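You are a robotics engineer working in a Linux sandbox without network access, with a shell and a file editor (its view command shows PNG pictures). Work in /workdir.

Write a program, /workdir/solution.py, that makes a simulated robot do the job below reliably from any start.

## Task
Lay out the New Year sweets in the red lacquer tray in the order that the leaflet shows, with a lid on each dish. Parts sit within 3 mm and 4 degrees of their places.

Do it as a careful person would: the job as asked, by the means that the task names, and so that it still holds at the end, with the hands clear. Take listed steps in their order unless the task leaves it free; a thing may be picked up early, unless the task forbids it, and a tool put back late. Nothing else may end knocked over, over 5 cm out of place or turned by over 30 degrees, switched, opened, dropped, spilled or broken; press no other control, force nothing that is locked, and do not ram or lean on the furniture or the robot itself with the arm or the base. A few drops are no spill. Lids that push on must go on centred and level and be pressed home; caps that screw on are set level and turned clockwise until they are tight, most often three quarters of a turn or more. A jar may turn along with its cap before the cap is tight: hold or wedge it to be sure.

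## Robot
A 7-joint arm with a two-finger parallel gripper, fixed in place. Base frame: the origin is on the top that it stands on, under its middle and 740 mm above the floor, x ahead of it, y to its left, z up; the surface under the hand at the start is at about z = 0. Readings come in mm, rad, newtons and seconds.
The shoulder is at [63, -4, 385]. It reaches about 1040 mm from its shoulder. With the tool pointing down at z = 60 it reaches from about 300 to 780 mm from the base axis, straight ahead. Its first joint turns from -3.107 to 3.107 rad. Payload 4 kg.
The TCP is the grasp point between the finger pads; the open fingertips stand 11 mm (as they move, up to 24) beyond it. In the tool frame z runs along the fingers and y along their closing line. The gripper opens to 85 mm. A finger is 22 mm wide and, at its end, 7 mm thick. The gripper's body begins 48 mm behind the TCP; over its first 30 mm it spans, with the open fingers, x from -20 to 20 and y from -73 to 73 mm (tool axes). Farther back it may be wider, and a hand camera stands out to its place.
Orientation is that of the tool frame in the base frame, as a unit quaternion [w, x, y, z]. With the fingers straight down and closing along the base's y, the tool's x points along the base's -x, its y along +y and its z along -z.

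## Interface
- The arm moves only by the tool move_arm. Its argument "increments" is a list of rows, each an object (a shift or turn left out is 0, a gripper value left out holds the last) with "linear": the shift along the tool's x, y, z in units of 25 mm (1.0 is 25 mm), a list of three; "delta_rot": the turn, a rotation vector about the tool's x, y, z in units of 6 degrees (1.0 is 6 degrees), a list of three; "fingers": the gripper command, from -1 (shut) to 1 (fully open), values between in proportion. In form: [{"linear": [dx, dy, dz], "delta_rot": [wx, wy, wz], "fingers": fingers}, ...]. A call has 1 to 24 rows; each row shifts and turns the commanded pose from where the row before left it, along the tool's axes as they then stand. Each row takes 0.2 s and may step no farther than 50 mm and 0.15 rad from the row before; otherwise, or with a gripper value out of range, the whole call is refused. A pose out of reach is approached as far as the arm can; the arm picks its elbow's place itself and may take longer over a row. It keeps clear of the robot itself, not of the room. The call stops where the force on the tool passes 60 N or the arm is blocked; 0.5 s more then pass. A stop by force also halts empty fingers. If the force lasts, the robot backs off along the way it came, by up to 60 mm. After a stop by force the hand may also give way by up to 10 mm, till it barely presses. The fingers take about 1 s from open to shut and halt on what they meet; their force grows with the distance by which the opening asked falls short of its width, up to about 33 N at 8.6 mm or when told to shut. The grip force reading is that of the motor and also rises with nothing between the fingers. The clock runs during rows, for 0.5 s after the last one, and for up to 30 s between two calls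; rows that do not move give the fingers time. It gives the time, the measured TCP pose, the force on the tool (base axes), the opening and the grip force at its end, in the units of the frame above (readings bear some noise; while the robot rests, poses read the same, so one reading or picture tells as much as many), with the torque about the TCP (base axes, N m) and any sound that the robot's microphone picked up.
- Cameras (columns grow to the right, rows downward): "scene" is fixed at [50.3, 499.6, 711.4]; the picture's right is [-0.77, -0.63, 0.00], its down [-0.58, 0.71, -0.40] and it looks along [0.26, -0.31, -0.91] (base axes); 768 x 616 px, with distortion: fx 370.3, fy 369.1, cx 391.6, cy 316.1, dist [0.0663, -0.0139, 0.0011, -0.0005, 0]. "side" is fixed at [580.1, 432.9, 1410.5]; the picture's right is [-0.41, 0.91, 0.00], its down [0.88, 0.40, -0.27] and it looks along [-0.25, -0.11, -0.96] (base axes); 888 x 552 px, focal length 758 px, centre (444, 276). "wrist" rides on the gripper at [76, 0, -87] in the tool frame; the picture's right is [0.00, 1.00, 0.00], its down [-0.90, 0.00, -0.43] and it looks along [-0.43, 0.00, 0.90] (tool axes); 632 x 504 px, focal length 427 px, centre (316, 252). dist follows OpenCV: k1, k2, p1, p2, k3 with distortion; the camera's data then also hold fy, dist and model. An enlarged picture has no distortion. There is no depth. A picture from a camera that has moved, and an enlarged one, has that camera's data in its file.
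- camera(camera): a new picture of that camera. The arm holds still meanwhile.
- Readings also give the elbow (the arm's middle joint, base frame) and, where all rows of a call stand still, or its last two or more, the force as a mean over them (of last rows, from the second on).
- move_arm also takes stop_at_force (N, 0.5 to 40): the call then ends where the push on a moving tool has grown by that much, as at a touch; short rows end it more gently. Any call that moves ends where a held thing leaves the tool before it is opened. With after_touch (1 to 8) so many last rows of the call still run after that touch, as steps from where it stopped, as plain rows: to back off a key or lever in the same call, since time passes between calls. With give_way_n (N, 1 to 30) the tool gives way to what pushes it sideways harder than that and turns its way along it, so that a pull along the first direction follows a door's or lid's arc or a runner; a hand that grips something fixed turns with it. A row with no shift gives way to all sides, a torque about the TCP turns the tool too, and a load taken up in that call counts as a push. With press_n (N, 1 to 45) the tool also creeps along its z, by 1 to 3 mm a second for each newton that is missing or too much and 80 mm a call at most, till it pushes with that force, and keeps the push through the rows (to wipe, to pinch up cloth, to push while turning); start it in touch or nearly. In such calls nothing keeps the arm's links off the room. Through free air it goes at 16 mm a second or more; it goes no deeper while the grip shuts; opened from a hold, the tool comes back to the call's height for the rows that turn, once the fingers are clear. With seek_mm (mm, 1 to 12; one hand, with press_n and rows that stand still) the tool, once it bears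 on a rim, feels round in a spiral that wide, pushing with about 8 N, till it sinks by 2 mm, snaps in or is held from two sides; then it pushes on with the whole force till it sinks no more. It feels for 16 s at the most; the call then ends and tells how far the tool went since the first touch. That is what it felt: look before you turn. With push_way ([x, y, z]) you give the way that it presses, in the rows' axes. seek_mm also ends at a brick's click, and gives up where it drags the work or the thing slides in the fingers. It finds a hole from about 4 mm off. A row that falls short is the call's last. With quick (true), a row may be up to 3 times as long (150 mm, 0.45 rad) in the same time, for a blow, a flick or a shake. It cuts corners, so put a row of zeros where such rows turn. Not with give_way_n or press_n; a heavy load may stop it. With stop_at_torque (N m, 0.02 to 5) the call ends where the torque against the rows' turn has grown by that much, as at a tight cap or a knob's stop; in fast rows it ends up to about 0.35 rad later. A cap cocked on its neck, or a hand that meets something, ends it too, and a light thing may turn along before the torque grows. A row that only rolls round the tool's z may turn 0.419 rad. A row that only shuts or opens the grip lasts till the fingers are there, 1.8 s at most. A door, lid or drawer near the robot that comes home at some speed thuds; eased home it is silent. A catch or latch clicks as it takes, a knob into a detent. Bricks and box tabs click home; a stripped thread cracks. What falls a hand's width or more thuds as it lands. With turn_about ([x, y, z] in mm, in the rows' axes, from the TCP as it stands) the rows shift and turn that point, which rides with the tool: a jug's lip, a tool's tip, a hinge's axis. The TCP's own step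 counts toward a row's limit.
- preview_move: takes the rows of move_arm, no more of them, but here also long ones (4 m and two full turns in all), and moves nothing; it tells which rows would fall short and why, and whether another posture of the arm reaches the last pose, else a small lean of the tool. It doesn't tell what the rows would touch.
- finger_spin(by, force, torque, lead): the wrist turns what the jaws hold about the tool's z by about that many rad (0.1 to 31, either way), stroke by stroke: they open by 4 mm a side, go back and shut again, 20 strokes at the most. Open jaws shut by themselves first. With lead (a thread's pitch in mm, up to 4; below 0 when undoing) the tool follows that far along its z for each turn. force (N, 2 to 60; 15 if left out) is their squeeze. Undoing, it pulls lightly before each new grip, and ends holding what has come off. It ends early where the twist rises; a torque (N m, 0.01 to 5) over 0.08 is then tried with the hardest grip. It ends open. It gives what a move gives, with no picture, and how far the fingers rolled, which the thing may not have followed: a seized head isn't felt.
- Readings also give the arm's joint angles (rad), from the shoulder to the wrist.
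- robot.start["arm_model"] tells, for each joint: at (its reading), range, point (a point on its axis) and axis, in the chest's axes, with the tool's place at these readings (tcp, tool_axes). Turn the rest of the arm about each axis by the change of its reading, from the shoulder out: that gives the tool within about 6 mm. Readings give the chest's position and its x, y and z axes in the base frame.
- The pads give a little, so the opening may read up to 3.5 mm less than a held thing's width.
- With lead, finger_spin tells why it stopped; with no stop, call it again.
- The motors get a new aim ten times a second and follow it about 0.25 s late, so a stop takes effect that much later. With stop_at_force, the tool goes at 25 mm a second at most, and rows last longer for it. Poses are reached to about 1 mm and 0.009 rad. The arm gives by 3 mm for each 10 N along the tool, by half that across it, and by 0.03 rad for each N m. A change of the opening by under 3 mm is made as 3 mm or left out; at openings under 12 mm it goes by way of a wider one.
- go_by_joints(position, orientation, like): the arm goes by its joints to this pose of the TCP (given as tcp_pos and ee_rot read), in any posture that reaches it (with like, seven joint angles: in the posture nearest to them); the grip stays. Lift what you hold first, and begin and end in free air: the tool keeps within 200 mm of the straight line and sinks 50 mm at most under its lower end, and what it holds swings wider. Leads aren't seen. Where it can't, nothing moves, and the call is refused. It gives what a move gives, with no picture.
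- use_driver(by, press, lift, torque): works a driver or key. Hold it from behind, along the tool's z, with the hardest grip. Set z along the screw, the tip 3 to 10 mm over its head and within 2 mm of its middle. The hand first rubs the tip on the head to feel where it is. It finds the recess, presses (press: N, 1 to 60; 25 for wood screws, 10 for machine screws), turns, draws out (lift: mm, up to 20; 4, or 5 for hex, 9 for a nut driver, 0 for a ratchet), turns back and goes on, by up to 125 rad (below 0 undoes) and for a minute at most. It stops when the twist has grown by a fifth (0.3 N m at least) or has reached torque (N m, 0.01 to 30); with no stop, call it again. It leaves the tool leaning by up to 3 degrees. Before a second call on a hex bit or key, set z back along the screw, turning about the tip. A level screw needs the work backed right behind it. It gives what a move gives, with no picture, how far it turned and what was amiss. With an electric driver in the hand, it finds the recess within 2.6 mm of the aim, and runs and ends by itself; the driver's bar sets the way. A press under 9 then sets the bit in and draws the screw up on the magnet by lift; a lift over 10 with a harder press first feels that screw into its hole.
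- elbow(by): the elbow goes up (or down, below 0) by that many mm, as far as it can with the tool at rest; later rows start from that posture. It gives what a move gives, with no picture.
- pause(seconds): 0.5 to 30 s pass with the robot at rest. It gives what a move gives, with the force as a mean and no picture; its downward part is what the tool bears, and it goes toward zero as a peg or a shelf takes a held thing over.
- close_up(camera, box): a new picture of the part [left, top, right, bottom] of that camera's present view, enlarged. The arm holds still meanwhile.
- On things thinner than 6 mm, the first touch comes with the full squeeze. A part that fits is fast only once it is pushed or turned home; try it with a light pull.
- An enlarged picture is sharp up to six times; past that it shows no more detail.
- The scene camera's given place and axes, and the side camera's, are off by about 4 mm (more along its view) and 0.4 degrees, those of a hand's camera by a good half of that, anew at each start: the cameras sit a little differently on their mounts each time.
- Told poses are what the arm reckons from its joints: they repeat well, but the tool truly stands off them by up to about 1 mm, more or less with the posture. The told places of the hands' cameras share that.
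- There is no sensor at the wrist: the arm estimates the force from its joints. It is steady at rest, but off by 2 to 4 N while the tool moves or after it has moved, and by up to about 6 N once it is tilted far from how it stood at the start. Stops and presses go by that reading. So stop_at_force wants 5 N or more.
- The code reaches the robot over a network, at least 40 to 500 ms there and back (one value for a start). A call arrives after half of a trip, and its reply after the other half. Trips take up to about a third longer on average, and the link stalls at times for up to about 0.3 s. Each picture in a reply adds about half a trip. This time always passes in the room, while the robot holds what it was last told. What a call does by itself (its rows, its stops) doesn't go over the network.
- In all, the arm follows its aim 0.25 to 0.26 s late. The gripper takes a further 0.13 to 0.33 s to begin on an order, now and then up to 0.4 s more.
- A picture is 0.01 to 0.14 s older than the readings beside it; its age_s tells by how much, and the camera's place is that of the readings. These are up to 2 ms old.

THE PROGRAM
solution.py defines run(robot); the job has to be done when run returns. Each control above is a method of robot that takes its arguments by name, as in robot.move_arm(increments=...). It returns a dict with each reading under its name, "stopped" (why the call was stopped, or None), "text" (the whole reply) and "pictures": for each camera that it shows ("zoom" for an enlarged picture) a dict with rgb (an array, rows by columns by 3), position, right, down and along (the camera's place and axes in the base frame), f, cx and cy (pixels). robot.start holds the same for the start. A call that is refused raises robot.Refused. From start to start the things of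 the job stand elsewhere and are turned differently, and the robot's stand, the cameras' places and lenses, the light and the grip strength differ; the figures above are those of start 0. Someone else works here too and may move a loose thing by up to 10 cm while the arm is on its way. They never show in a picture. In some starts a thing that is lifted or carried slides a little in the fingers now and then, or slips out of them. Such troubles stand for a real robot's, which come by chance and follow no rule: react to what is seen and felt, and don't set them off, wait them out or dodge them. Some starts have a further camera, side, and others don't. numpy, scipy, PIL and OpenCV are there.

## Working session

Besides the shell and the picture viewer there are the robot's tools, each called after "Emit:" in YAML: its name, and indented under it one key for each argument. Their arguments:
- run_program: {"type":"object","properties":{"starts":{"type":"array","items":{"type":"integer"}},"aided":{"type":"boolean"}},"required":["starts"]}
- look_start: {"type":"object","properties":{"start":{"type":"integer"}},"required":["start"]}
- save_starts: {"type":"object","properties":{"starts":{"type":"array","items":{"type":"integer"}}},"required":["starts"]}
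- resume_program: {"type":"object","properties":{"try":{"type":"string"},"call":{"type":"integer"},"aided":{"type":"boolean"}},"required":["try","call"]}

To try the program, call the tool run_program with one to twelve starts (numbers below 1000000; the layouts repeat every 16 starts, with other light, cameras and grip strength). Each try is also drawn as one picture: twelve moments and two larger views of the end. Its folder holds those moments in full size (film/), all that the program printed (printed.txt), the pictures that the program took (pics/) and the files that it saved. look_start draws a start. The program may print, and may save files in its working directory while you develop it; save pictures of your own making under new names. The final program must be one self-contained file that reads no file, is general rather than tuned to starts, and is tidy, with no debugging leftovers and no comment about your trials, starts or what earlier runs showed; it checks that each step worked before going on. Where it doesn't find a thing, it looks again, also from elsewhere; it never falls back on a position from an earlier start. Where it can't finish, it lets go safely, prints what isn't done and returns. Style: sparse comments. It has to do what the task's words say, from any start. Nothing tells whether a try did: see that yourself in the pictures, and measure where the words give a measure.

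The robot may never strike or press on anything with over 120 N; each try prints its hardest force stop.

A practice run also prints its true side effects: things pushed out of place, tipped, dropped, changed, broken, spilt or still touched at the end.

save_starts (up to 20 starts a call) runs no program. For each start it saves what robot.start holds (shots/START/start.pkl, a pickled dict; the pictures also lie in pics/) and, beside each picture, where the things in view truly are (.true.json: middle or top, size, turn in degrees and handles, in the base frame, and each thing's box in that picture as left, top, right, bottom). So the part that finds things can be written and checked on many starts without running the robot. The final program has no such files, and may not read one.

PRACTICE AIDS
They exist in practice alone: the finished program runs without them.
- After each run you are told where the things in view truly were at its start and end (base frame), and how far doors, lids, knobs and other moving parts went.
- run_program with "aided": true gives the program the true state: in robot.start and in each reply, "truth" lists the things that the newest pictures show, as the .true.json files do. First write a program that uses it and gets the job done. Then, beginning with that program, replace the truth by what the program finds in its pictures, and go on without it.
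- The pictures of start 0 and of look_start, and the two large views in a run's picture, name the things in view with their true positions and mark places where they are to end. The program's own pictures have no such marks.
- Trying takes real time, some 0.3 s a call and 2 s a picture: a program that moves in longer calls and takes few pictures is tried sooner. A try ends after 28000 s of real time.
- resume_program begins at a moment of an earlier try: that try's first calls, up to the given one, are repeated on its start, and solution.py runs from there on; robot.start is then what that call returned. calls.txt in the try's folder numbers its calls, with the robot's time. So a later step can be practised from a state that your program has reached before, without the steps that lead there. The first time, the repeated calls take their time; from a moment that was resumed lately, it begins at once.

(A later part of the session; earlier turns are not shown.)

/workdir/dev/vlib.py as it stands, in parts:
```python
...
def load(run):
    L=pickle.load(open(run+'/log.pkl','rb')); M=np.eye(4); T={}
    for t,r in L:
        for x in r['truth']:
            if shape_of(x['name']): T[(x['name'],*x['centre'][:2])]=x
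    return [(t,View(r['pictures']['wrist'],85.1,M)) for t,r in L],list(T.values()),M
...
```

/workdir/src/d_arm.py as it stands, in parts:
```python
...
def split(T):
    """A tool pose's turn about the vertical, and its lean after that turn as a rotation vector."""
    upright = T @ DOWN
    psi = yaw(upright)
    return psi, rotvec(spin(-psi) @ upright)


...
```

```bash
cd /workdir && cat src/f_job.py
```

```text
# ---------------------------------------------------------------- the job

SEATS = ORDER + ("cup",) + tuple(f"lid on {name}" for name in ORDER)
# Least heights of the empty hand and of a carried part on the way.
ROAM, CARRY = 90.0, 58.0
TOUCH = 7.0
DETOUR = 12.0
# How far something may be from where it is expected: in x, y, z and about them.
ROUGH, PUSHED = (2, 2, 1.0, 1e-4, 1e-4, 0.02), (10, 10, 1.0, 1e-4, 1e-4, 0.2)
UNMOVED = (0.3, 0.3, 0.3, 0.005, 0.005, 0.006)


class Slipped(Trouble):
    """A part left the fingers."""


class TrayMoved(Trouble):
    """The tray has to be found anew."""


def label(name):
    return f"{name} dish" if name.split()[-1] in ORDER else name


def kind(seat):
    return seat.split()[0]


def standing_off(T):
    """The tool drawn back from T to where the camera sees well what is between the fingers there."""
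    return within_reach(T @ frame((-30, 0, -95)))


class Job:
    def __init__(self, robot):
        self.robot, self.arm = robot, Arm(robot)
        self.mount = np.eye(4)
        self.fixed = fixed_heights(None, np.zeros(GRID.shape[:2], bool))
        self.tray, self.tray_found, self.ground = None, False, 0
        self.loose, self.seated, self.last_seen, self.gone = [], {}, {}, Counter()
        self.target = self.held = self.grasp = self.in_hand = self.origin = None
        self.failures, self.failed_holds = Counter(), []

    # ---- looking and getting about

    def look(self):
        return View(self.robot.camera(camera="wrist")["pictures"]["wrist"], self.arm.width, self.mount)

    @property
    def parts(self):
        return self.loose + list(self.seated.values())

    def relief(self, *without):
        heights = self.fixed
        things = [(TRAY, self.tray)] if self.tray is not None else []
        for shape, pose in things + [(p.shape, p.pose) for p in self.parts if p not in (*without, self.held)]:
            for points in [shape.body] + [circle(KNOB_RADIUS, LID_HEIGHT)[0]] * (shape is LID):
                heights = np.maximum(heights, cover(apply(pose, points), apply(pose, points)[:, 2].max()))
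        return Relief(heights)

    def must(self, stopped):
        if self.held and self.arm.width < max(1.0, self.grasp.width - 6):
            raise Slipped(f"the {label(self.held.name)} slipped out of the fingers")
        if stopped:
            raise Trouble(stopped)

    def route(self, goal):
        """The clearest way to above the goal, and where it begins; what is held stays low and over bare ground."""
        arm, relief, points = self.arm, self.relief(), hand_points(self.arm.width)
        if self.held:
            load = apply(self.in_hand, self.held.shape.body)
            points = np.r_[points, load]
        lowest = (CARRY if self.held else ROAM) - min((points @ T[2, :3]).min() for T in (arm.aim, goal))
        if gap(arm.aim, goal) < 70 and np.linalg.norm(offset(arm.aim, goal)[3:]) < 0.3:
            lowest = max(arm.aim[2, 3], goal[2, 3])
        ways = []
        for rise, bulge in product((0, 12, 28, 50, 90, 180), (0, 40, -40, 80, -80, 120, -120)):
            ends = [within_reach(raised(T, max(0, lowest + rise - T[2, 3]))) for T in (arm.aim, goal)]
            way = arm.path(*ends, bulge)
            crowding = relief.crowding(way, points)
            cost = (crowding + crowding ** 2 / 4).mean() + 0.003 * rise + 0.002 * abs(bulge)
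            if self.held:
                cost += 0.012 * rise + 0.006 * relief.overflight(way, load, self.ground)
            ways.append((cost, ends[0], way))
        return min(ways, key=lambda w: w[0])[1:]

    def travel(self, goal):
        """Goes up, across and down to the goal."""
        arm = self.arm
        for _ in range(3):
            above, way = self.route(goal)
            if above[2, 3] > arm.aim[2, 3] + 2:
                self.must(arm.move(above, 20 if self.held else 40))
            stopped = arm.glide(way, 25 if self.held else 45)
            arm.lift_elbow()
            if stopped != FELL_SHORT:
                break
            if not self.held:
                arm.untangle()
        self.must(stopped)
        if way[-1][2, 3] > goal[2, 3] + 2:
            self.must(arm.move(goal, 12, stop_at_force=15))

    def look_at(self, spot, distance, psi, lean=0.0):
        """A picture of the spot, from higher up where the hand would come near something."""
        T = tool_pose((0, 0, 0), psi, lean)
        T = frame(spot - apply(T @ CAMERA, distance * UP)) @ T
        goals = [within_reach(raised(T, rise)) for rise in range(0, 241, 20)]
        self.travel(goals[np.argmin(self.relief().crowding(goals, hand_points(self.arm.width)))])
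        return self.look()

    def look_from_all_sides(self, spot, distance):
        self.arm.untangle()
        self.arm.opening = 85.0
        turns = np.copysign(2.0, roll(self.arm.aim)) * np.array([1, 0, -1])
        return [self.look_at(spot, distance, bearing(SHOULDER - spot) + turn) for turn in turns]

    # ---- finding the tray and the parts

    def shift_tray(self, pose):
        for part in self.seated.values():
            part.pose = pose @ inv(self.tray) @ part.pose
        self.tray = pose

    def blockers(self, part):
        """The parts in the tray that may hide some of this one."""
        return [(p.shape, p.pose) for p in self.seated.values()
                if p is not part and p.shape is not LID and not (part and part.shape is LID and p.shape is DISH)]

    def find_tray(self, views):
        """The tray's pose, with its slots numbered as before if it has been seen before."""
        hints = [f for v in views for f in search(v, TRAY, 0, v.focus, 0.7 * v.eye[2], 1, 3.0)]
        hint = best_of(hints)
        if hint.score < 0.36:
            return None
        near = showing(views, TRAY, hint.pose)
        pose = fit(TRAY, hint.pose, near, 4, (30, 30, 0.3, 1e-4, 1e-4, 0.5)).pose
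        if self.tray is None:
            return pose

        def likeness(T):
            dishes = [p for p in self.seated.values() if p.shape is DISH]
            named = sum(identify(DISH, T @ inv(self.tray) @ p.pose, near) == p.name for p in dishes)
            return named - 0.2 * abs(wrap(yaw(T) - yaw(self.tray)))
        return max((pose @ spin(k * FIFTH) for k in range(5)), key=likeness)

    def calibrate(self):
        views, mount = self.look_from_all_sides(self.tray[:3, 3] + 35 * UP, 235), np.eye(4)
        for view in views:
            view.calibrate(mount)
        found = calibrate(self.tray, views, mount)
        if found.score < 0.55:
            self.tray = None
            raise TrayMoved("the tray is not where it was seen")
        self.mount, self.tray = mount, levelled(found.pose)

    def wanted(self):
        return [kind(seat) for seat in SEATS if seat not in self.seated]

    def missing(self):
        return list(Counter(self.wanted()) - Counter(p.name for p in self.loose) - self.gone)

    def note_parts(self, views):
        """Takes over the parts that the views show; the others keep their last known places."""
        wanted = self.wanted()
        found = find_parts(views, wanted, self.seated.values())
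        kept = [p for p in self.loose if not any(f.shape is p.shape and gap(f.pose, p.pose) < 30 for f in found)]
        self.loose = []
        for part in found + kept:
            if sum(p.name == part.name for p in self.loose) < wanted.count(part.name):
                self.loose.append(part)

    def survey(self):
        """Looks over the whole table, from further places as long as something is missing."""
        self.arm.grip(85)
        self.must(self.arm.move(within_reach(raised(self.arm.aim, max(0, 375 - self.arm.aim[2, 3])))))
        views, tray = [], None
        for radius, height, count in ((450, 530, 13), (570, 420, 12), (380, 400, 10)):
            bearings = np.linspace(1.45, -1.55, count)[::1 if bearing(wrist(self.arm.aim)) > 0 else -1]
            views += [self.look_at(SHOULDER * (1, 1, 0) + radius * heading(b), height, b - np.pi / 2, LOOK_DOWN) for b in bearings]
            tray = self.find_tray(views)
            if tray is None:
                continue
            if self.tray is None:
                self.tray = tray
                self.calibrate()
                for view in views:
                    view.calibrate(self.mount)
                leaflet = find_leaflet(views)
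                self.fixed = fixed_heights(leaflet, find_trug(views))
                front = yaw(leaflet[0]) + np.pi if leaflet else bearing(SHOULDER - self.tray[:3, 3])
                self.tray = self.tray @ spin(np.round(wrap(front - yaw(self.tray)) / FIFTH) * FIFTH)
            else:
                self.shift_tray(tray)
            self.note_parts(views)
            if not self.missing() or self.last_seen:
                break
        if tray is None:
            raise TrayMoved("the tray is not to be seen")
        self.ground = np.maximum(self.ground, cover(GRID[self.relief().heights > 0]))
        self.tray_found = True

    def doubt(self, part):
        """Marks the part as one that has to be looked for."""
        self.loose = [p for p in self.loose if p is not part]
        self.last_seen[part.name] = part.pose

    def seek(self, name):
        """Looks for a part round its last place, then ever farther off. Gives it up if it is nowhere."""
        last = self.last_seen.get(name, self.tray)
        spots = GRID[ndimage.maximum_filter(self.ground, 61) * (self.fixed < 100) > 0]
        out = (spots - SHOULDER).T
        spots = spots[(np.abs(np.hypot(*out[:2]) - 470) < 270) & (np.abs(bearing(out) + 0.15) < 1.65)]
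        guesses = [last] + [self.place_of(s) for s in self.open_seats() if kind(s) == name]
        spot = last[:3, 3] * (1, 1, 0)
        while True:
            views = self.look_from_all_sides(spot + 30 * UP, 330)
            self.note_parts(views)
            if name not in self.missing():
                return
            part = find_fallen(views, name, spot, guesses, self.parts + [Part("tray", TRAY, self.tray)])
            if part:
                break
            spots = spots[np.abs(spots - spot).max(1) > 170]
            if not len(spots):
                self.gone[name] += 1
                return
            spot = spots[np.linalg.norm(spots - last[:3, 3], axis=1).argmin()]
        self.loose.append(part)
        if part.shape is not LID:
            if abs(part.pose[2, 2]) < 0.7:
                middle, axis = (part.pose @ part.shape.middle)[:3, 3], bearing(part.pose[:3, 2])
                views += [self.look_at(middle, 280, axis + turn, -0.35) for turn in (0, np.pi)]
            part.pose = open_end_up(part.shape, part.pose, views)

    # ---- choosing what to take, and how

    def dish_under(self, seat):
        return self.seated[seat.split()[-1]] if kind(seat) == "lid" else None

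    def place_of(self, seat):
        if seat in ORDER:
            return self.tray @ spin(ORDER.index(seat) * FIFTH) @ frame((SLOT_RADIUS, 0, TRAY_FLOOR))
        if seat == "cup":
            return self.tray @ frame(TRAY_FLOOR * UP)
        return raised(self.dish_under(seat).pose, DISH_HEIGHT - LID_LIP)

    def awkwardness(self, grasp, tools, *without):
        where, z = spread_out(tools, SIGHT)
        hidden = np.sqrt((z < self.fixed[where]).sum(1))
        return self.relief(*without).crowding(tools, hand_points(grasp.opening)) + hidden + [strain(T) for T in tools]

    def setting_costs(self, grasp, seat, parts):
        if not grasp.final:
            return np.full(len(grasp.holds), np.inf)
        costs = self.awkwardness(grasp, self.place_of(seat) @ grasp.holds, self.dish_under(seat), *parts)
        if seat == "cup":
            costs = np.tile(costs.reshape(len(ROUND), -1).min(0), len(ROUND))
        return costs + grasp.costs

    def taking_costs(self, grasp, part):
        costs = self.awkwardness(grasp, part.pose @ grasp.holds, part)
        for where, hold in (failed[1:] for failed in self.failed_holds if failed[0] is grasp):
            if gap(part.pose, where) < 20:
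                costs += [5 * (np.linalg.norm(offset(hold, T)[3:]) < 0.25) for T in grasp.holds]
        # A lid that lies on top of something goes first.
        return costs - (part.shape is LID) * 0.5 * max(0, part.pose[2, 3] - 12)

    def plan(self, parts, seats):
        """The next of these parts, such that the others can be done too: its seat, its grasp and its hold.

        Also tells whether the part has to be put by and taken anew, as no hold suits both ends of the way.
        """
        grasps = GRASPS[parts[0].shape.name]
        choices = [(grasp, hold) for grasp in grasps for hold in grasp.holds]
        taking = np.array([np.concatenate([self.taking_costs(g, part) for g in grasps]) for part in parts])
        direct = np.array([np.concatenate([self.setting_costs(g, seat, parts) for g in grasps]) for seat in seats])
        detour = direct.min(1, keepdims=True) + DETOUR + np.concatenate([g.costs for g in grasps])
        lying_on = np.array([[gap(part.pose, self.place_of(seat)) < 45 for seat in seats] for part in parts])
        blocked = lying_on.sum(0) > lying_on
        costs = taking[:, None] + np.minimum(direct, detour) + 200 * blocked[..., None]
        i, j = min(zip(*linear_sum_assignment(costs.min(2))), key=lambda pair: costs[pair].min())
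        k = costs[i, j].argmin()
        return parts[i], seats[j], *choices[k], detour[j, k] < direct[j, k]

    # ---- taking a part

    def sight(self, part, view):
        """Finds the part again near its last place. Returns whether it lies much as it was thought to."""
        def another(pose):
            return any(same_spot(Part(part.name, part.shape, pose), p) for p in self.parts if p is not part)

        hints = [f.pose for f in search(view, part.shape, part.pose[2, 3], part.pose[:3, 3], 60, 4) if not another(f.pose)]
        found = settle(part.shape, [part.pose] + hints[:2], [view], 3, self.blockers(part))
        seen = found.score > part.shape.good - 0.22 and found.share > 0.5
        if another(found.pose) or not seen or identify(part.shape, found.pose, [view], part.name) != part.name:
            raise Trouble(f"the {label(part.name)} is not where it was")
        if part.shape is CUP:
            tipping = rotvec(aiming(part.pose[:3, 2], found.pose[:3, 2]))
            found.pose = stepped(part.pose, np.r_[(found.pose - part.pose)[:3, 3], tipping])
        change, part.pose = offset(part.pose, found.pose), found.pose
        return np.linalg.norm(change[:3]) < 15 and np.linalg.norm(change[3:]) < 0.25

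    def close_in(self, part, grasp, hold):
        """Brings the fingers to just above the part, measuring it on the way. Returns whether it lay as expected."""
        arm, shape, views = self.arm, part.shape, [self.look()]
        if not self.sight(part, views[0]):
            return False
        self.must(arm.move(part.pose @ grasp.drawn_back(hold, 14), 15, stop_at_force=10))
        views.append(self.look())
        found = settle(shape, [part.pose], views, 1.5, self.blockers(part))
        if gap(found.pose, part.pose) > 8 or fit(shape, found.pose, views[1:], 1, LOOSE).score < shape.good - 0.3:
            self.must(arm.move(standing_off(arm.aim)))
            return False
        part.pose = found.pose
        return True

    def take(self, part, grasp, hold):
        """Picks the part up. Returns False if it lies otherwise than planned for."""
        arm = self.arm
        arm.untangle()
        arm.opening = grasp.opening
        self.travel(standing_off(part.pose @ hold))
        # Only a hand that comes from the part's top sees enough of it to measure it again.
        if hold[2, 2] < -0.5 and not self.close_in(part, grasp, hold):
            return False
        if reach_margin(part.pose @ hold) < -2:
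            raise Trouble(f"the {label(part.name)} is out of reach with this hold")
        self.must(arm.move(part.pose @ grasp.drawn_back(hold, 8), 8, stop_at_force=TOUCH))
        arm.move(part.pose @ hold, 4, stop_at_force=TOUCH)
        if np.linalg.norm(offset(arm.pose, part.pose @ hold)[:3]) > 4.5:
            raise Trouble(f"the fingers did not get down round the {label(part.name)}")
        reached = arm.pose
        arm.grip(grasp.width - 12)
        if not grasp.filled(arm.width):
            raise Trouble(f"the fingers did not close on the {label(part.name)}")
        self.held, self.grasp = part, grasp
        self.in_hand = frame((inv(reached) @ part.pose @ hold)[:3, 3] * (1, 0, 1)) @ inv(hold)
        self.origin = part.pose
        self.must(arm.move(raised(arm.aim, 30), 10))
        if grasp.final:
            self.check_hold(self.look(), (2, 2, 2, 0.02, 0.02, 0.04))
        return True

    def check_hold(self, view, sigmas):
        """Measures how the held part sits in the fingers."""
        part = self.held
        found = track(part.shape, view.tool @ self.in_hand, view, sigmas)
        if found.score < part.shape.good - 0.35:
            raise Trouble(f"the {label(part.name)} is not seen in the fingers")
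        part.pose, self.in_hand = found.pose, inv(view.tool) @ found.pose

    # ---- setting it down

    def bare_spot(self):
        """A place on the table with room all round and in easy reach."""
        room = PITCH * ndimage.distance_transform_edt(self.ground * (self.relief().heights == 0))
        out, away = (np.linalg.norm((GRID - p)[..., :2], axis=2) for p in (SHOULDER, self.arm.pose[:3, 3]))
        merit = np.minimum(room, 110) - 0.4 * np.maximum(0, np.abs(out - 460) - 70) - 0.03 * away
        return GRID[np.unravel_index(merit.argmax(), merit.shape)]

    def put_by(self, seat):
        """Sets the held part on bare ground, as upright as the hold allows and turned to suit its seat."""
        arm, part, hold = self.arm, self.held, inv(self.in_hand)
        slant = frame(turn=unit(np.cross(UP, hold[:3, 2])) * max(0, tilt(hold @ DOWN) - STEEPEST))
        body = apply(slant, part.shape.body)
        slant = frame(-body.mean(0) * (1, 1, 0) + (BOARD_TOP - body[:, 2].min()) * UP) @ slant
        grasp, spot = GRASPS[part.shape.name][0], self.bare_spot()
        places = np.array([frame(spot) @ spin(a) for a in ROUND[::2]])
        setting = self.setting_costs(grasp, seat, [])
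        later = [(self.awkwardness(grasp, T @ grasp.holds) + setting).min() for T in places]
        goal = places[np.argmin(self.awkwardness(self.grasp, places @ slant @ hold) + later)] @ slant @ hold
        self.travel(raised(goal, 20))
        arm.move(raised(goal, -BOARD_TOP - 6), 3, stop_at_force=TOUCH)
        self.must(None)
        self.let_go()
        self.doubt(part)

    def check_place(self, view, dish=None):
        """Measures where the tray stands, or one of the dishes in it."""
        shape, pose = (DISH, dish.pose) if dish else (TRAY, self.tray)
        others = self.blockers(dish) + ([(self.held.shape, self.held.pose)] if self.held else [])
        found = track(shape, pose, view, ROUGH, others, PUSHED)
        if found.score < shape.good - 0.35 or (dish and gap(found.pose, self.place_of(dish.name)) > 4):
            raise TrayMoved(f"the {label(dish.name if dish else 'tray')} is not where it was")
        if dish:
            dish.pose = levelled(found.pose)
        else:
            # Only its dividers tell the tray's turn, and the dishes come to hide them.
            self.shift_tray(frame(found.pose[:3, 3]) @ spin(yaw(found.pose if found.share > 0.3 else pose)))

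    def set_down(self, seat):
        arm, part, dish = self.arm, self.held, self.dish_under(seat)
        entry = LID_LIP if dish else TRAY_HEIGHT - TRAY_FLOOR
        turn = np.eye(4)
        if part.shape is CUP:
            tools = [self.place_of(seat) @ spin(a) @ inv(self.in_hand) for a in ROUND]
            turning = np.abs([wrap(roll(T) - roll(arm.aim)) for T in tools])
            turn = spin(ROUND[np.argmin(self.awkwardness(self.grasp, tools) + 0.1 * turning)])

        def over(height, aside=(0, 0)):
            return self.place_of(seat) @ frame((*aside, height)) @ turn @ inv(self.in_hand)

        def lower(heights, aside):
            if reach_margin(over(0)) < -1:
                raise Trouble(f"the place of the {label(seat)} is out of reach with this hold")
            for height in heights:
                self.must(arm.move(over(height, aside), 3 + height / 4, stop_at_force=10))

        for aside in ((0, 0), (0, 0), (1, 0), (-1, 0), (0, 1), (0, -1)):
            behind = over(0) @ frame((-38, 0, -50))
            self.travel(within_reach(raised(behind, max(0, over(52)[2, 3] - behind[2, 3]))))
            view = self.look()
            self.check_hold(view, UNMOVED)
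            self.check_place(view, dish)
            lower((52, entry + 20), aside)
            self.check_hold(self.look(), UNMOVED)
            lower((entry + 8, entry + 4.5, entry + 1.5), aside)
            arm.move(over(-5, aside), 2, stop_at_force=TOUCH)
            self.must(None)
            if offset(over(0), arm.pose)[2] < 0.5 * entry:
                break
            self.must(arm.move(raised(arm.aim, 25), 8))
        else:
            raise Trouble(f"the {label(seat)} does not go into its place")
        self.let_go()
        self.loose.remove(part)
        self.seated[seat], part.pose = part, self.place_of(seat)
        self.must(arm.move(standing_off(raised(arm.aim, -30))))
        if self.sitting(seat, self.look()) <= 0:
            self.inspect([seat])

    def let_go(self):
        arm, grasp = self.arm, self.grasp
        self.held.pose, self.held = arm.pose @ self.in_hand, None
        arm.grip(grasp.width + 10)
        self.must(arm.move(within_reach(grasp.drawn_back(arm.aim, 17 if grasp.final else 50)), 8))

    def sitting(self, seat, view):
        """How strongly the view speaks for (above 0) or against the part being well in this seat."""
        part = self.seated[seat]
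        if part.shape is not LID:
            self.check_place(view)
        place = self.place_of(seat)
        found = track(part.shape, place, view, (1.5, 1.5, 0.7, 0.003, 0.003, 0.03), self.blockers(part))
        miss, weight = offset(place, found.pose), max(0, found.score - part.shape.good + 0.32)
        # The part cannot lie below its seat: that much of the miss is an error in depth.
        ray = view.eye - place[:3, 3]
        miss[:3] -= min(0, miss[2]) * ray / ray[2]
        turned = abs(miss[5]) > 0.06 and part.shape is not CUP
        if np.hypot(*miss[:2]) > 2.6 or miss[2] > 2.2 or tilt(found.pose) > 0.045 or turned:
            return -weight
        if weight:
            part.pose = stepped(place, miss * (1, 1, 0, 0, 0, 1))
        return weight

    def uncovered(self):
        """The filled seats that can be seen; the lids bear witness for their dishes."""
        return [seat for seat in self.seated if f"lid on {seat}" not in self.seated]

    def inspect(self, seats):
        """Checks these seats from all sides. What does not sit right has to be found and set again."""
        votes = Counter()
        for view in self.look_from_all_sides(self.tray[:3, 3] + 40 * UP, 235):
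            self.check_place(view)
            votes.update({seat: self.sitting(seat, view) for seat in seats})
        wrong = [seat for seat in seats if votes[seat] <= 0]
        for seat in wrong:
            self.doubt(self.seated.pop(seat))
        if wrong:
            raise Trouble(f"the {label(wrong[0])} does not sit right")

    # ---- the whole

    def recover(self):
        """Sets down what is held where it came from and draws the open hand up."""
        arm, part = self.arm, self.held
        arm.grip(arm.opening)
        if part:
            try:
                self.must(None)
                self.travel(within_reach(raised(self.origin, 25) @ inv(self.in_hand)))
            except Trouble:
                pass
            for _ in range(4):
                if arm.width < max(1.0, self.grasp.width - 6) or arm.move(raised(arm.aim, -40), 5, stop_at_force=TOUCH):
                    break
            part.pose = arm.pose @ self.in_hand
        if self.target in self.loose:
            self.doubt(self.target)
        self.held = self.target = None
        arm.grip(arm.width + 10)
        arm.move(within_reach(arm.aim @ frame(-20 * UP)), 10, stop_at_force=20)
        arm.move(within_reach(raised(arm.aim, 40)), 10, stop_at_force=20)
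        arm.untangle()

    def open_seats(self):
        """The seats still to fill, in order, but for those given up and the lids of missing dishes."""
        return [s for s in SEATS if s not in self.seated and self.failures[kind(s)] < (16 if kind(s) == "lid" else 8)
                and (kind(s) != "lid" or s.split()[-1] in self.seated)]

    def fill(self, seats):
        """Brings one part to one of these seats, or a step nearer to it."""
        name = kind(seats[0])
        for _ in range(4):
            self.target, seat, grasp, hold, detour = self.plan([p for p in self.loose if p.name == name], seats)
            self.failed_holds.append((grasp, self.target.pose, hold))
            try:
                if self.take(self.target, grasp, hold):
                    self.failures[name] += int(detour)
                    self.put_by(seat) if detour else self.set_down(seat)
                    self.failed_holds, self.target = [], None
                    return
            except (Slipped, TrayMoved):
                self.failed_holds.pop()
                raise
        raise Trouble(f"the {label(name)} cannot be made out clearly")

    def work(self):
        while sum(self.failures.values()) < 40 and self.failures["looking"] < 6:
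            step = "looking"
            try:
                if not self.tray_found:
                    self.survey()
                    if self.seated:
                        self.inspect(self.uncovered())
                while self.missing():
                    self.seek(self.missing()[0])
                seats = [s for s in self.open_seats() if any(p.name == kind(s) for p in self.loose)]
                if not seats:
                    self.inspect(self.uncovered())
                    break
                step = kind(seats[0])
                self.fill([s for s in seats if kind(s) == step])
            except (Trouble, self.robot.Refused) as trouble:
                print(f"Trying again: {trouble}")
                self.failures[step] += 1
                self.tray_found &= not isinstance(trouble, TrayMoved)
                self.recover()

    def run(self):
        self.work()
        if self.gone:
            # What was nowhere to be seen may have lain under another part.
            self.gone.clear()
            self.work()
        self.arm.move(within_reach(raised(self.arm.aim, max(0, 250 - self.arm.aim[2, 3]))), stop_at_force=20)
        undone = [label(seat) for seat in SEATS if seat not in self.seated]
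        print("Not done: " + ", ".join(undone) if undone else "All is in place.")


def run(robot):
    Job(robot).run()
```

```bash
cd /workdir && python - <<'E'
import pickle,glob,numpy as np
rows=[]
for f in sorted(glob.glob('shots/*/start.pkl'),key=lambda s:int(s.split('/')[1])):
    s=pickle.load(open(f,'rb'))
    n=int(f.split('/')[1])
    p=s['tcp_pos']
    rows.append((np.arctan2(p[1],p[0]-60),n,p,s['joint angles'],s['elbow'],np.round(s['pictures']['scene']['position'])))
rows.sort(key=lambda r:r[0])
print(len(rows))
for r in rows[:4]+rows[-12:]: print(round(r[0],2),*r[1:])
E
ls runs/029_*; ls runs/029_*/*316* ; cat runs/029_*/*316*/calls.txt | cut -c1-250 | head -20
```

```text
57
-1.12 206 [250.3, -397.7, 256.1] [-1.065, 0.475, 0.089, 1.759, -0.052, 0.909, -1.965] [149.2, -170.8, 759.1] [400. 499. 552.]
-0.83 3 [410.1, -381.3, 294.7] [-0.773, 0.583, 0.096, 1.421, -0.058, 1.141, -2.265] [222.0, -166.0, 735.8] [400. 649. 552.]
-0.66 230 [394.7, -260.6, 322.1] [-0.442, 0.358, 0.304, 1.712, -0.117, 1.087, -2.363] [193.1, -69.1, 778.1] [400. 499. 712.]
-0.54 6 [481.9, -250.7, 348.1] [-0.272, 0.492, 0.426, 1.433, -0.206, 1.262, -2.424] [252.0, -59.9, 755.1] [400. 499. 712.]
1.28 207 [187.9, 420.0, 337.6] [1.201, 0.375, -0.099, 1.623, 0.038, 1.145, 1.829] [121.1, 141.2, 777.1] [400. 500. 711.]
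1.37 11 [149.5, 444.6, 329.4] [1.292, 0.417, -0.113, 1.588, 0.051, 1.14, 1.724] [111.9, 162.1, 770.1] [400. 649. 710.]
1.38 229 [152.5, 489.8, 303.4] [1.314, 0.539, -0.106, 1.475, 0.061, 1.131, 1.709] [119.9, 207.0, 745.9] [220. 650. 551.]
1.39 235 [135.7, 404.7, 338.8] [1.344, 0.312, -0.051, 1.709, 0.017, 1.119, 1.74] [94.0, 125.1, 785.0] [400. 649. 551.]
1.43 220 [121.9, 437.4, 268.4] [1.326, 0.468, -0.147, 1.733, 0.08, 0.946, 1.637] [111.0, 181.9, 760.8] [400. 500. 710.]
1.45 9 [116.0, 468.5, 247.5] [1.344, 0.557, -0.162, 1.656, 0.108, 0.935, 1.597] [115.0, 213.9, 743.0] [400. 500. 710.]
1.46 236 [105.4, 419.5, 259.2] [1.37, 0.442, -0.124, 1.812, 0.066, 0.892, 1.618] [101.0, 174.1, 766.0] [400. 650. 710.]
1.51 223 [86.9, 436.8, 255.5] [1.372, 0.482, -0.19, 1.763, 0.11, 0.908, 1.532] [104.1, 189.1, 758.0] [400. 649. 551.]
1.53 231 [76.5, 453.8, 295.1] [1.436, 0.456, -0.138, 1.649, 0.07, 1.04, 1.545] [90.0, 182.0, 762.8] [220. 650. 551.]
1.57 316 [60.0, 455.3, 332.4] [1.506, 0.417, -0.091, 1.576, 0.04, 1.152, 1.536] [76.2, 169.2, 769.8] [400. 500. 710.]
1.61 224 [41.0, 457.4, 263.9] [1.508, 0.506, -0.15, 1.681, 0.087, 0.962, 1.45] [78.1, 202.1, 753.0] [400. 500. 711.]
1.63 232 [32.7, 459.6, 288.6] [1.536, 0.476, -0.136, 1.639, 0.073, 1.03, 1.445] [71.9, 191.9, 758.9] [220. 500. 711.]
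runs/029_start312:
calls.txt
film
film.png
pics
printed.txt
solution.py

runs/029_start313:
calls.txt
film
film.png
pics
printed.txt
solution.py

runs/029_start314:
calls.txt
film
film.png
pics
printed.txt
solution.py

runs/029_start315:
calls.txt
film
film.png
pics
printed.txt
solution.py

runs/029_start316:
calls.txt
film
film.png
pics
printed.txt
solution.py

runs/029_start317:
calls.txt
film
film.png
pics
printed.txt
solution.py

runs/029_start318:
calls.txt
film
film.png
pics
printed.txt
solution.py

runs/029_start319:
calls.txt
film
film.png
pics
printed.txt
solution.pyls: cannot access 'runs/029_*/*316*': No such file or directory
cat: 'runs/029_*/*316*/calls.txt': No such file or directory
```

```bash
cd /workdir && cut -c1-220 runs/029_start316/calls.txt | head -24; cat runs/029_start316/printed.txt; python - <<'E'
import pickle,glob,numpy as np
s=pickle.load(open('shots/316/start.pkl','rb'))
print(s['arm_model'])
print({k:v for k,v in s.items() if k not in('pictures','arm_model','text')})
for k,p in s['pictures'].items(): print(k,p['position'])
E
ls shots/316/pics
```

```text
1 0.8 s move_arm
2 1.6 s move_arm
3 2.4 s move_arm
4 3.2 s move_arm
5 4.3 s move_arm
6 5.2 s move_arm
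7 6.0 s move_arm
8 6.7 s move_arm
9 7.5 s move_arm
10 8.4 s move_arm
11 9.3 s move_arm
12 10.2 s move_arm
13 11.0 s move_arm
14 11.7 s move_arm
15 12.5 s move_arm
16 13.3 s move_arm
17 14.2 s move_arm
18 15.2 s move_arm
19 16.0 s move_arm
20 16.7 s move_arm
21 17.5 s move_arm
22 18.3 s move_arm
23 19.0 s move_arm
24 19.7 s move_arm
Trying again: stopped in row 2: the arm was blocked (arm near the robot's body); the commanded pose is now the measured one
Trying again: stopped in row 1: the arm was blocked (arm near the robot's body); the commanded pose is now the measured one
Trying again: stopped in row 1: the arm was blocked (arm near the robot's body); the commanded pose is now the measured one
Trying again: stopped in row 1: the arm was blocked (arm near the robot's body); the commanded pose is now the measured one
Trying again: stopped in row 1: the arm was blocked (arm near the robot's body); the commanded pose is now the measured one
Trying again: stopped in row 1: the arm was blocked (arm near the robot's body); the commanded pose is now the measured one
Not done: white dish, orange dish, green dish, yellow dish, blue dish, cup, lid on white dish, lid on orange dish, lid on green dish, lid on yellow dish, lid on blue dish
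{'at': [1.50674, 0.41661, -0.09058, 1.57603, 0.04084, 1.15209, 1.53519], 'range': [[-3.05433, 3.05433], [-2.19911, 2.19911], [-3.05433, 3.05433], [0.03491, 2.53073], [-3.05433, 3.05433], [-2.04204, 2.04204], [-3.05433, 3.05433]], 'point': [[60.0, 0.0, -128.3], [65.4, -0.3, 0.0], [77.2, 84.2, 192.4], [76.3, 169.1, 385.0], [63.2, 359.1, 300.2], [59.6, 455.8, 257.0], [59.6, 455.5, 89.6]], 'axis': [[0.0, 0.0, 1.0], [-0.9979, 0.0641, 0.0], [-0.0259, -0.4039, -0.9144], [-0.9992, -0.0188, 0.0366], [0.0322, -0.9124, 0.4079], [-0.9994, -0.0355, -0.0007], [-0.0008, 0.0014, 1.0]], 'slides': [False, False, False, False, False, False, False], 'tcp': [59.7, 455.3, -52.5], 'tool_axes': [[-1.0, 0.0, -0.0008], [0.0, 1.0, -0.0014], [0.0008, -0.0014, -1.0]]}
{'stopped': None, 't': 0.0, 'tcp_pos': [60.0, 455.3, 332.4], 'ee_rot': [0.0, 0.0, 1.0, -0.001], 'contact_force': [0.0, 0.0, 0.0], 'ft_torque': [0.0, 0.0, 0.0], 'width': 85.1, 'finger_force': 0.0, 'joint angles': [1.506, 0.417, -0.091, 1.576, 0.04, 1.152, 1.536], 'elbow': [76.2, 169.2, 769.8], 'chest position': [-0.0, 0.1, 384.8], 'chest axes': [[1.0, -0.0004, 0.0], [0.0004, 1.0, 0.0], [0.0, 0.0, 1.0]]}
scene [399.7 499.9 710.4]
wrist [-15.4 455.6 419.1]
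side [  51.6  343.9 1080.2]
000_scene.json
000_scene.png
000_scene.true.json
000_side.json
000_side.png
000_side.true.json
000_wrist.json
000_wrist.png
000_wrist.true.json
```

View /workdir/runs/029_start316/film.png

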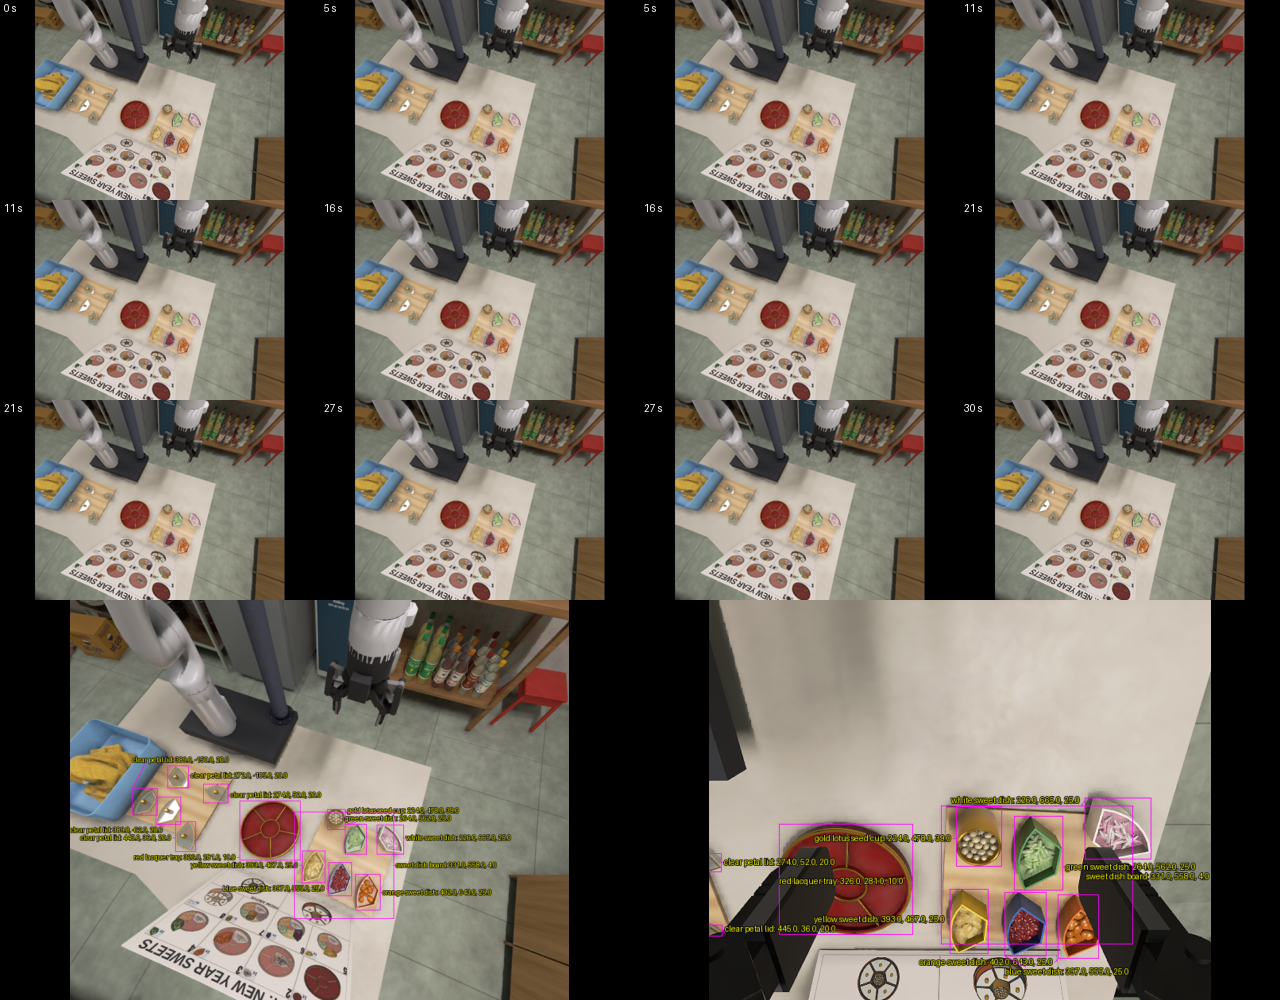

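```bash
cd /workdir && cat dev/hook.py && cat src/e_plan.py && ls runs | wc -l && ls runs/021_start103 && head -5 runs/021_start103/log.txt
```

```text
# ==== dev hooks
import pickle, time, traceback
np.set_printoptions(precision=2, suppress=True, linewidth=220)
_log = open('log.txt', 'w'); _pics = []; _truth = {}; _t0 = time.time()
def L(*a): print(*a, file=_log); _log.flush()
def _p(T): return np.r_[T[:3, 3], np.degrees(yaw(T)), np.degrees(tilt(T))]
def _terr(shape, T):
    c = apply(T, UP * shape.height / 2); key = {'tray': 'lacquer', 'dish': 'sweet dish', 'cup': 'cup', 'lid': 'petal lid'}[shape.name]
    X = [x for x in _truth.get('now', []) if key in x['name'] and 'board' not in x['name']]
    if not X: return ''
    x = min(X, key=lambda x: np.linalg.norm(c - x['centre']))
    dy = yaw(T) - np.radians(x['yaw']) - (np.pi / 2 + FIFTH / 2 if shape is TRAY else 0)
    return 'err %s' % np.r_[c - x['centre'], np.degrees(wrap(dy, shape.period)) if shape.period else 0, np.degrees(tilt(T)) - x['tilt']]
def _wrap(owner, name, after, before=None):
    f = owner[name] if isinstance(owner, dict) else getattr(owner, name)
    def g(*a, **k):
        if before: before(*a, **k)
        r = f(*a, **k); after(r, *a, **k); return r
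    if isinstance(owner, dict): owner[name] = g
    else: setattr(owner, name, g)
_quiet = [0]
def _follow(r, arm, poses, **o):
    rp = arm.reply
    extra = [l for l in rp['text'].split('\n') if 'sound' in l or 'click' in l or 'thud' in l]
    if not _quiet[0] or r: L('    mv n%d t%.0f' % (len(poses), rp['t']), np.array(rp['tcp_pos']), 'miss', offset(poses[-1], arm.pose)[:3].round(1), np.degrees(offset(poses[-1], arm.pose)[3:]).round(1), 'F', np.array(rp['contact_force']).round(0), 'w', rp['width'], 'q', np.array(rp['joint angles'])[[2, 4, 6]].round(1), (r or '')[:90], *extra)
_wrap(Arm, 'follow', _follow)
def _look(v, job):
    _pics.append(dict(jpg=cv2.imencode('.png', v.rgb)[1], told=v.told, f=v.f, centre=v.centre, width=v.width, mount=job.mount.copy(), truth=_truth.get('now'), held=job.held and job.held.name, in_hand=job.in_hand, tray=job.tray, seated={k: p.pose for k, p in job.seated.items()}, fits=[]))
    v.index = len(_pics) - 1
_wrap(Job, 'look', _look)
_depth = [0]
def _fitted(r, shape, guesses, views, *a, **k):
    _depth[0] -= 1
    if _depth[0] == 0 and not _quiet[0]:
        L('  fit pic%d' % views[-1].index, shape.name, _p(r.pose), 'score %.2f share %.2f' % (r.score, r.share), 'd', offset(guesses[0], r.pose)[:3].round(1), np.degrees(offset(guesses[0], r.pose)[3:]).round(1), _terr(shape, r.pose))
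        _pics[views[-1].index]['fits'].append((shape.name, r.pose, guesses[0], r.score))
def _in(*a, **k): _depth[0] += 1
for _n in ('refine', 'settle'): _wrap(globals(), _n, _fitted, _in)
_wrap(globals(), 'track', lambda r, sh, g, v, *a, **k: _fitted(r, sh, [g], [v]), _in)
def _surveyed(r, job):
    _quiet[0] = 0
    L('SURVEY tray', _p(job.tray), 'mount', offset(np.eye(4), job.mount) * [1, 1, 1, 57, 57, 57], 'pics', len(_pics), 'cpu', round(time.time() - _t0))
    for p in job.loose: L('   ', p.name, _p(p.pose))
def _q(*a, **k): _quiet[0] = 1
_wrap(Job, 'survey', _surveyed, _q)
def _looked(r, job, name):
    _quiet[0] = 0; last = job.last_seen.get(name, job.tray)
    L('SEEK', name, _p(last), 'gone', dict(job.gone), 'pics', len(_pics), 'cpu', round(time.time() - _t0))
    for p in job.loose:
        if gap(p.pose, last) < 150 or p.name == name: L('   ', p.name, _p(p.pose), _terr(p.shape, p.pose))
    L('    true', [(x['name'].split()[0], x['centre'], x['yaw'], x['tilt']) for x in _truth.get('now', []) if 'yaw' in x and np.hypot(*(x['centre'][:2] - last[:2, 3])) < 120 and 'board' not in x['name']])
    _pics[-1]['round'] = (name, last, [(p.name, p.pose) for p in job.loose])
    for q in _pics[-3:]: q['fits'] += [(p.shape.name, p.pose, p.pose, 0) for p in job.loose if p.name == name]
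_wrap(Job, 'seek', _looked, _q)
_wrap(globals(), 'find_fallen', lambda r, v, name, spot, *a: L('FALLEN', name, spot, r and _p(r.pose), 'pics', len(_pics)))
_wrap(Job, 'bare_spot', lambda r, job: L('SPOT', r))
_wrap(globals(), 'find_leaflet', lambda r, v: L('leaflet', r and (_p(r[0]), r[1], r[2])))
def _planned(r, job, parts, seats):
    part, seat, grasp, hold, detour = r; A = part.pose @ hold; B = job.place_of(seat) @ hold
    L('PLAN', part.name, _p(part.pose), '->', seat, 'grasp', GRASPS[part.shape.name].index(grasp), 'DETOUR' * int(detour), 'lean', round(split(hold)[1][1], 2), 'tilt', round(tilt(A @ DOWN), 2), 'margins', round(reach_margin(A)), round(reach_margin(B)), 'roll', round(roll(A), 1), round(roll(B), 1), 'crowd',
      *[job.relief(part, w).crowding([T], hand_points(grasp.opening)).round(1) for T, w in ((A, part), (B, job.dish_under(seat)))])
_wrap(Job, 'plan', _planned)
def _set(r, job, seat):
    p = job.seated.get(seat)
    if p: L('SET', seat, _p(inv(job.place_of(seat)) @ p.pose), 't', job.arm.reply['t'], 'cpu', round(time.time() - _t0))
_wrap(Job, 'set_down', _set)
_trouble_init = Trouble.__init__
def _ti(self, *a): _quiet[0] = 0; _depth[0] = 0; L('TROUBLE', *a); _trouble_init(self, *a)
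Trouble.__init__ = _ti
_run = run
def run(robot):
    class Spy:
        start, Refused = robot.start, robot.Refused
        def __getattr__(self, n):
            def g(**k):
                r = getattr(robot, n)(**k)
                if r.get('t', 0) > 2200: raise RuntimeError('dev time limit')
                if n == 'camera' and 'truth' in r: _truth['now'] = r['truth']
                return r
            return g
    try: _run(Spy())
    except Exception: traceback.print_exc(file=_log); print(traceback.format_exc()[-300:])
    pickle.dump(_pics, open('pics.pkl', 'wb')); _log.close()


# ---------------------------------------------------------------- choosing grasps and ways

class Grasp:
    """A way to take a part: the width between the pads, the play on each side and the holds that go with it.

    A hold is a tool pose in the part's frame. Unless the grasp is final, it only serves to put the part by.
    """

    def __init__(self, width, play, depth, cost, tips, final=True):
        """tips are tool poses at the fingertips, which go this deep along the part."""
        self.width, self.opening, self.depth, self.final = width, width + 2 * play, depth, final
        self.holds = np.array(tips) @ frame(-fingertip(width) * UP)
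        self.costs = cost + final * 6 * np.arccos(np.minimum(1, -self.holds[:, 2, 2]))

    def filled(self, width):
        """Whether the fingers hold the part when they stand this far apart."""
        return abs(width + 0.5 - self.width) < min(3.5, 0.55 * self.width)

    def drawn_back(self, hold, clearance):
        """The hold drawn back till the fingertips are this far clear of the part."""
        back = frame((self.depth + clearance) * UP)
        return back @ hold if self.final else hold @ inv(back)


ROUND, ACROSS = tuple(np.arange(24) * np.pi / 12), (-np.pi / 2, np.pi / 2)
LEANS = np.linspace(-0.5, 0.5, 21)


def from_above(tips, turns, rise=4.0, skews=(0.0,)):
    return [tool_pose(tips + rise * abs(np.sin(lean)) * UP, psi, lean) @ frame(turn=(skew, 0, 0))
            for psi, lean, skew in product(turns, LEANS, skews)]


def clamp(shape, thickness):
    """The grasp across top and underside, from the edge."""
    tips, out = [], normals(shape.walls)
    for a, side in product(ROUND, (-1, 1)):
        reach = ((out * shape.walls).sum(1) / np.maximum(out @ heading(a)[:2], 1e-6)).min()
        tips.append(frame((reach - 16) * heading(a) + thickness / 2 * UP) @ spin(a + side * np.pi / 2)
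                    @ frame(turn=(side * np.pi / 2, 0, 0)) @ DOWN)
    return Grasp(thickness, 7.0, 16, [0.05 * np.hypot(*T[:2, 3]) for T in tips], tips, False)


# A dish with no room round it is taken by one wall, above its sweets; one that leans away may be taken askew.
GRASPS = {"dish": [Grasp(DISH_WIDTH, 5.5, 13, 0, from_above((0, 0, 21), ACROSS)),
                   Grasp(3.4, 6.0, 7.5, 7, from_above((-27.0, 0, 26.5), ACROSS)),
                   Grasp(4.2, 6.0, 7.5, 8, from_above((26.8, 0, 26.5), ACROSS)),
                   Grasp(DISH_WIDTH + 2.5, 6.0, 24, 8, from_above((0, 0, 17), ACROSS, skews=(-0.25, 0.25)), False),
                   Grasp(DISH_WIDTH, 5.5, 20, 8, DISH.flip @ from_above((0, 0, 19), ACROSS), False),
                   clamp(DISH, DISH_HEIGHT)],
          "cup": [Grasp(2 * CUP_RADIUS, 7.0, 20, 0, from_above((0, 0, 42), ROUND)),
                  Grasp(2 * CUP_RADIUS, 6.0, 11, 5, from_above((0, 0, 51), ROUND)),
                  Grasp(2 * CUP_RADIUS, 7.0, 32, 8, CUP.flip @ from_above((0, 0, 34), ROUND), False),
                  clamp(CUP, CUP_HEIGHT)],
          "lid": [Grasp(2 * KNOB_RADIUS, 8.0, 12.3, 0, from_above((0, 0, LID_PLATE + 3.5), ROUND, 9.0)),
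                  clamp(LID, LID_PLATE)]}
# The most that the tool leans to put a part down; a part that is still tilted then drops onto its underside.
STEEPEST = 0.95
# Points on the camera's lines of sight to a held part, in the tool frame.
SIGHT = np.array([CAMERA[:3, 3] * (1 - s) + np.multiply((x, y, 20), s)
                  for x, y, s in product((0, 25, 50), (-40, 0, 40), (0.2, 0.35, 0.5, 0.65))])


def hand_points(width):
    """Points on the fingers, the gripper, its camera and the wrist, in the tool frame."""
    body = list(product((-22, 22), (-45, 45), (-48, -80)))
    camera = list(product((55, 104), (-24, 24), (-74, -122)))
    blocks = finger_blocks(width) + [np.array(body), np.array(camera)]
    points = [np.unique((b[:, None] + b).reshape(-1, 3) / 2, axis=0) for b in blocks]
    return np.concatenate(points + [circle(r, z, 20)[0] for r, z in ((45, -85), (48, -135), (80, -190), (55, -250), (55, -310))])


def spread_out(poses, points):
    """The grid cells and heights of these tool points, for each of the tool poses."""
    poses = np.array(poses)
    world = points @ poses[:, :3, :3].transpose(0, 2, 1) + poses[:, None, :3, 3]
    return tuple(cells(world).transpose(2, 0, 1)), world[..., 2]


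class Relief:
    """A height map, widened by several margins."""

    def __init__(self, heights):
        self.heights, self.levels = heights, []
        for margin, weight in ((0, 12.0), (6, 2.0), (12, 0.6), (21, 0.2)):
            size = 2 * int(margin / PITCH) + 1
            wide = cv2.dilate(heights, cv2.getStructuringElement(cv2.MORPH_ELLIPSE, (size, size)))
            self.levels.append((np.where(wide > 0, wide + margin, BOARD_TOP - 2 - margin), weight))

    def crowding(self, poses, points):
        """How badly these tool points come near things, for each of the tool poses."""
        where, z = spread_out(poses, points)
        return sum(weight * np.sqrt((z < level[where]).sum(1)) for level, weight in self.levels)

    def overflight(self, poses, points, ground):
        """Over how long a stretch of the way these tool points are above things, or beyond the known ground."""
        where, _ = spread_out(poses, points)
        risk = np.minimum(1, 5 * (self.heights[where] > 0).mean(1)) + 4 * (1 - ground[where]).mean(1)
        return sum(r * gap(a, b) for r, a, b in zip(risk, poses, poses[1:]))


def strain(T):
    """How near the arm comes to the end of its reach or of its wrist's joints at this pose."""
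    margin, lean = min(reach_margin(T), reach_margin(raised(T, 40))), tilt(T @ DOWN)
    cost = 0.12 * max(0, 20 - margin) + 4 * max(0, -margin) + 3 * max(0, abs(roll(T)) - 2.5)
    if lean > 0.6:
        outward = T[:3, 2] @ heading(bearing(wrist(T)))
        cost += 25 * (lean - 0.6) + 20 * max(0, abs(wrist_bend(T) - 1.2) - 0.6) + 10 * max(0, outward - 0.3) + 2 * abs(roll(T))
    return cost
82
calls.txt
film
film.png
log.txt
pics
pics.pkl
printed.txt
solution.py
leaflet (array([459.88, 338.33,   0.  ,  -1.  ,   0.  ]), np.float64(218.16885408287516), np.float64(1.702283490309274))
SURVEY tray [312.99 191.58   0.05 176.14   0.  ] mount [-0.17  0.28 -2.48 -0.03  0.01  0.01] pics 28 cpu 589
    yellow [387.85 411.44   8.64 -89.93   0.41]
    orange [408.34 607.61   6.36 105.21   0.36]
    green [254.13 499.23   8.36 -89.97   0.53]
```

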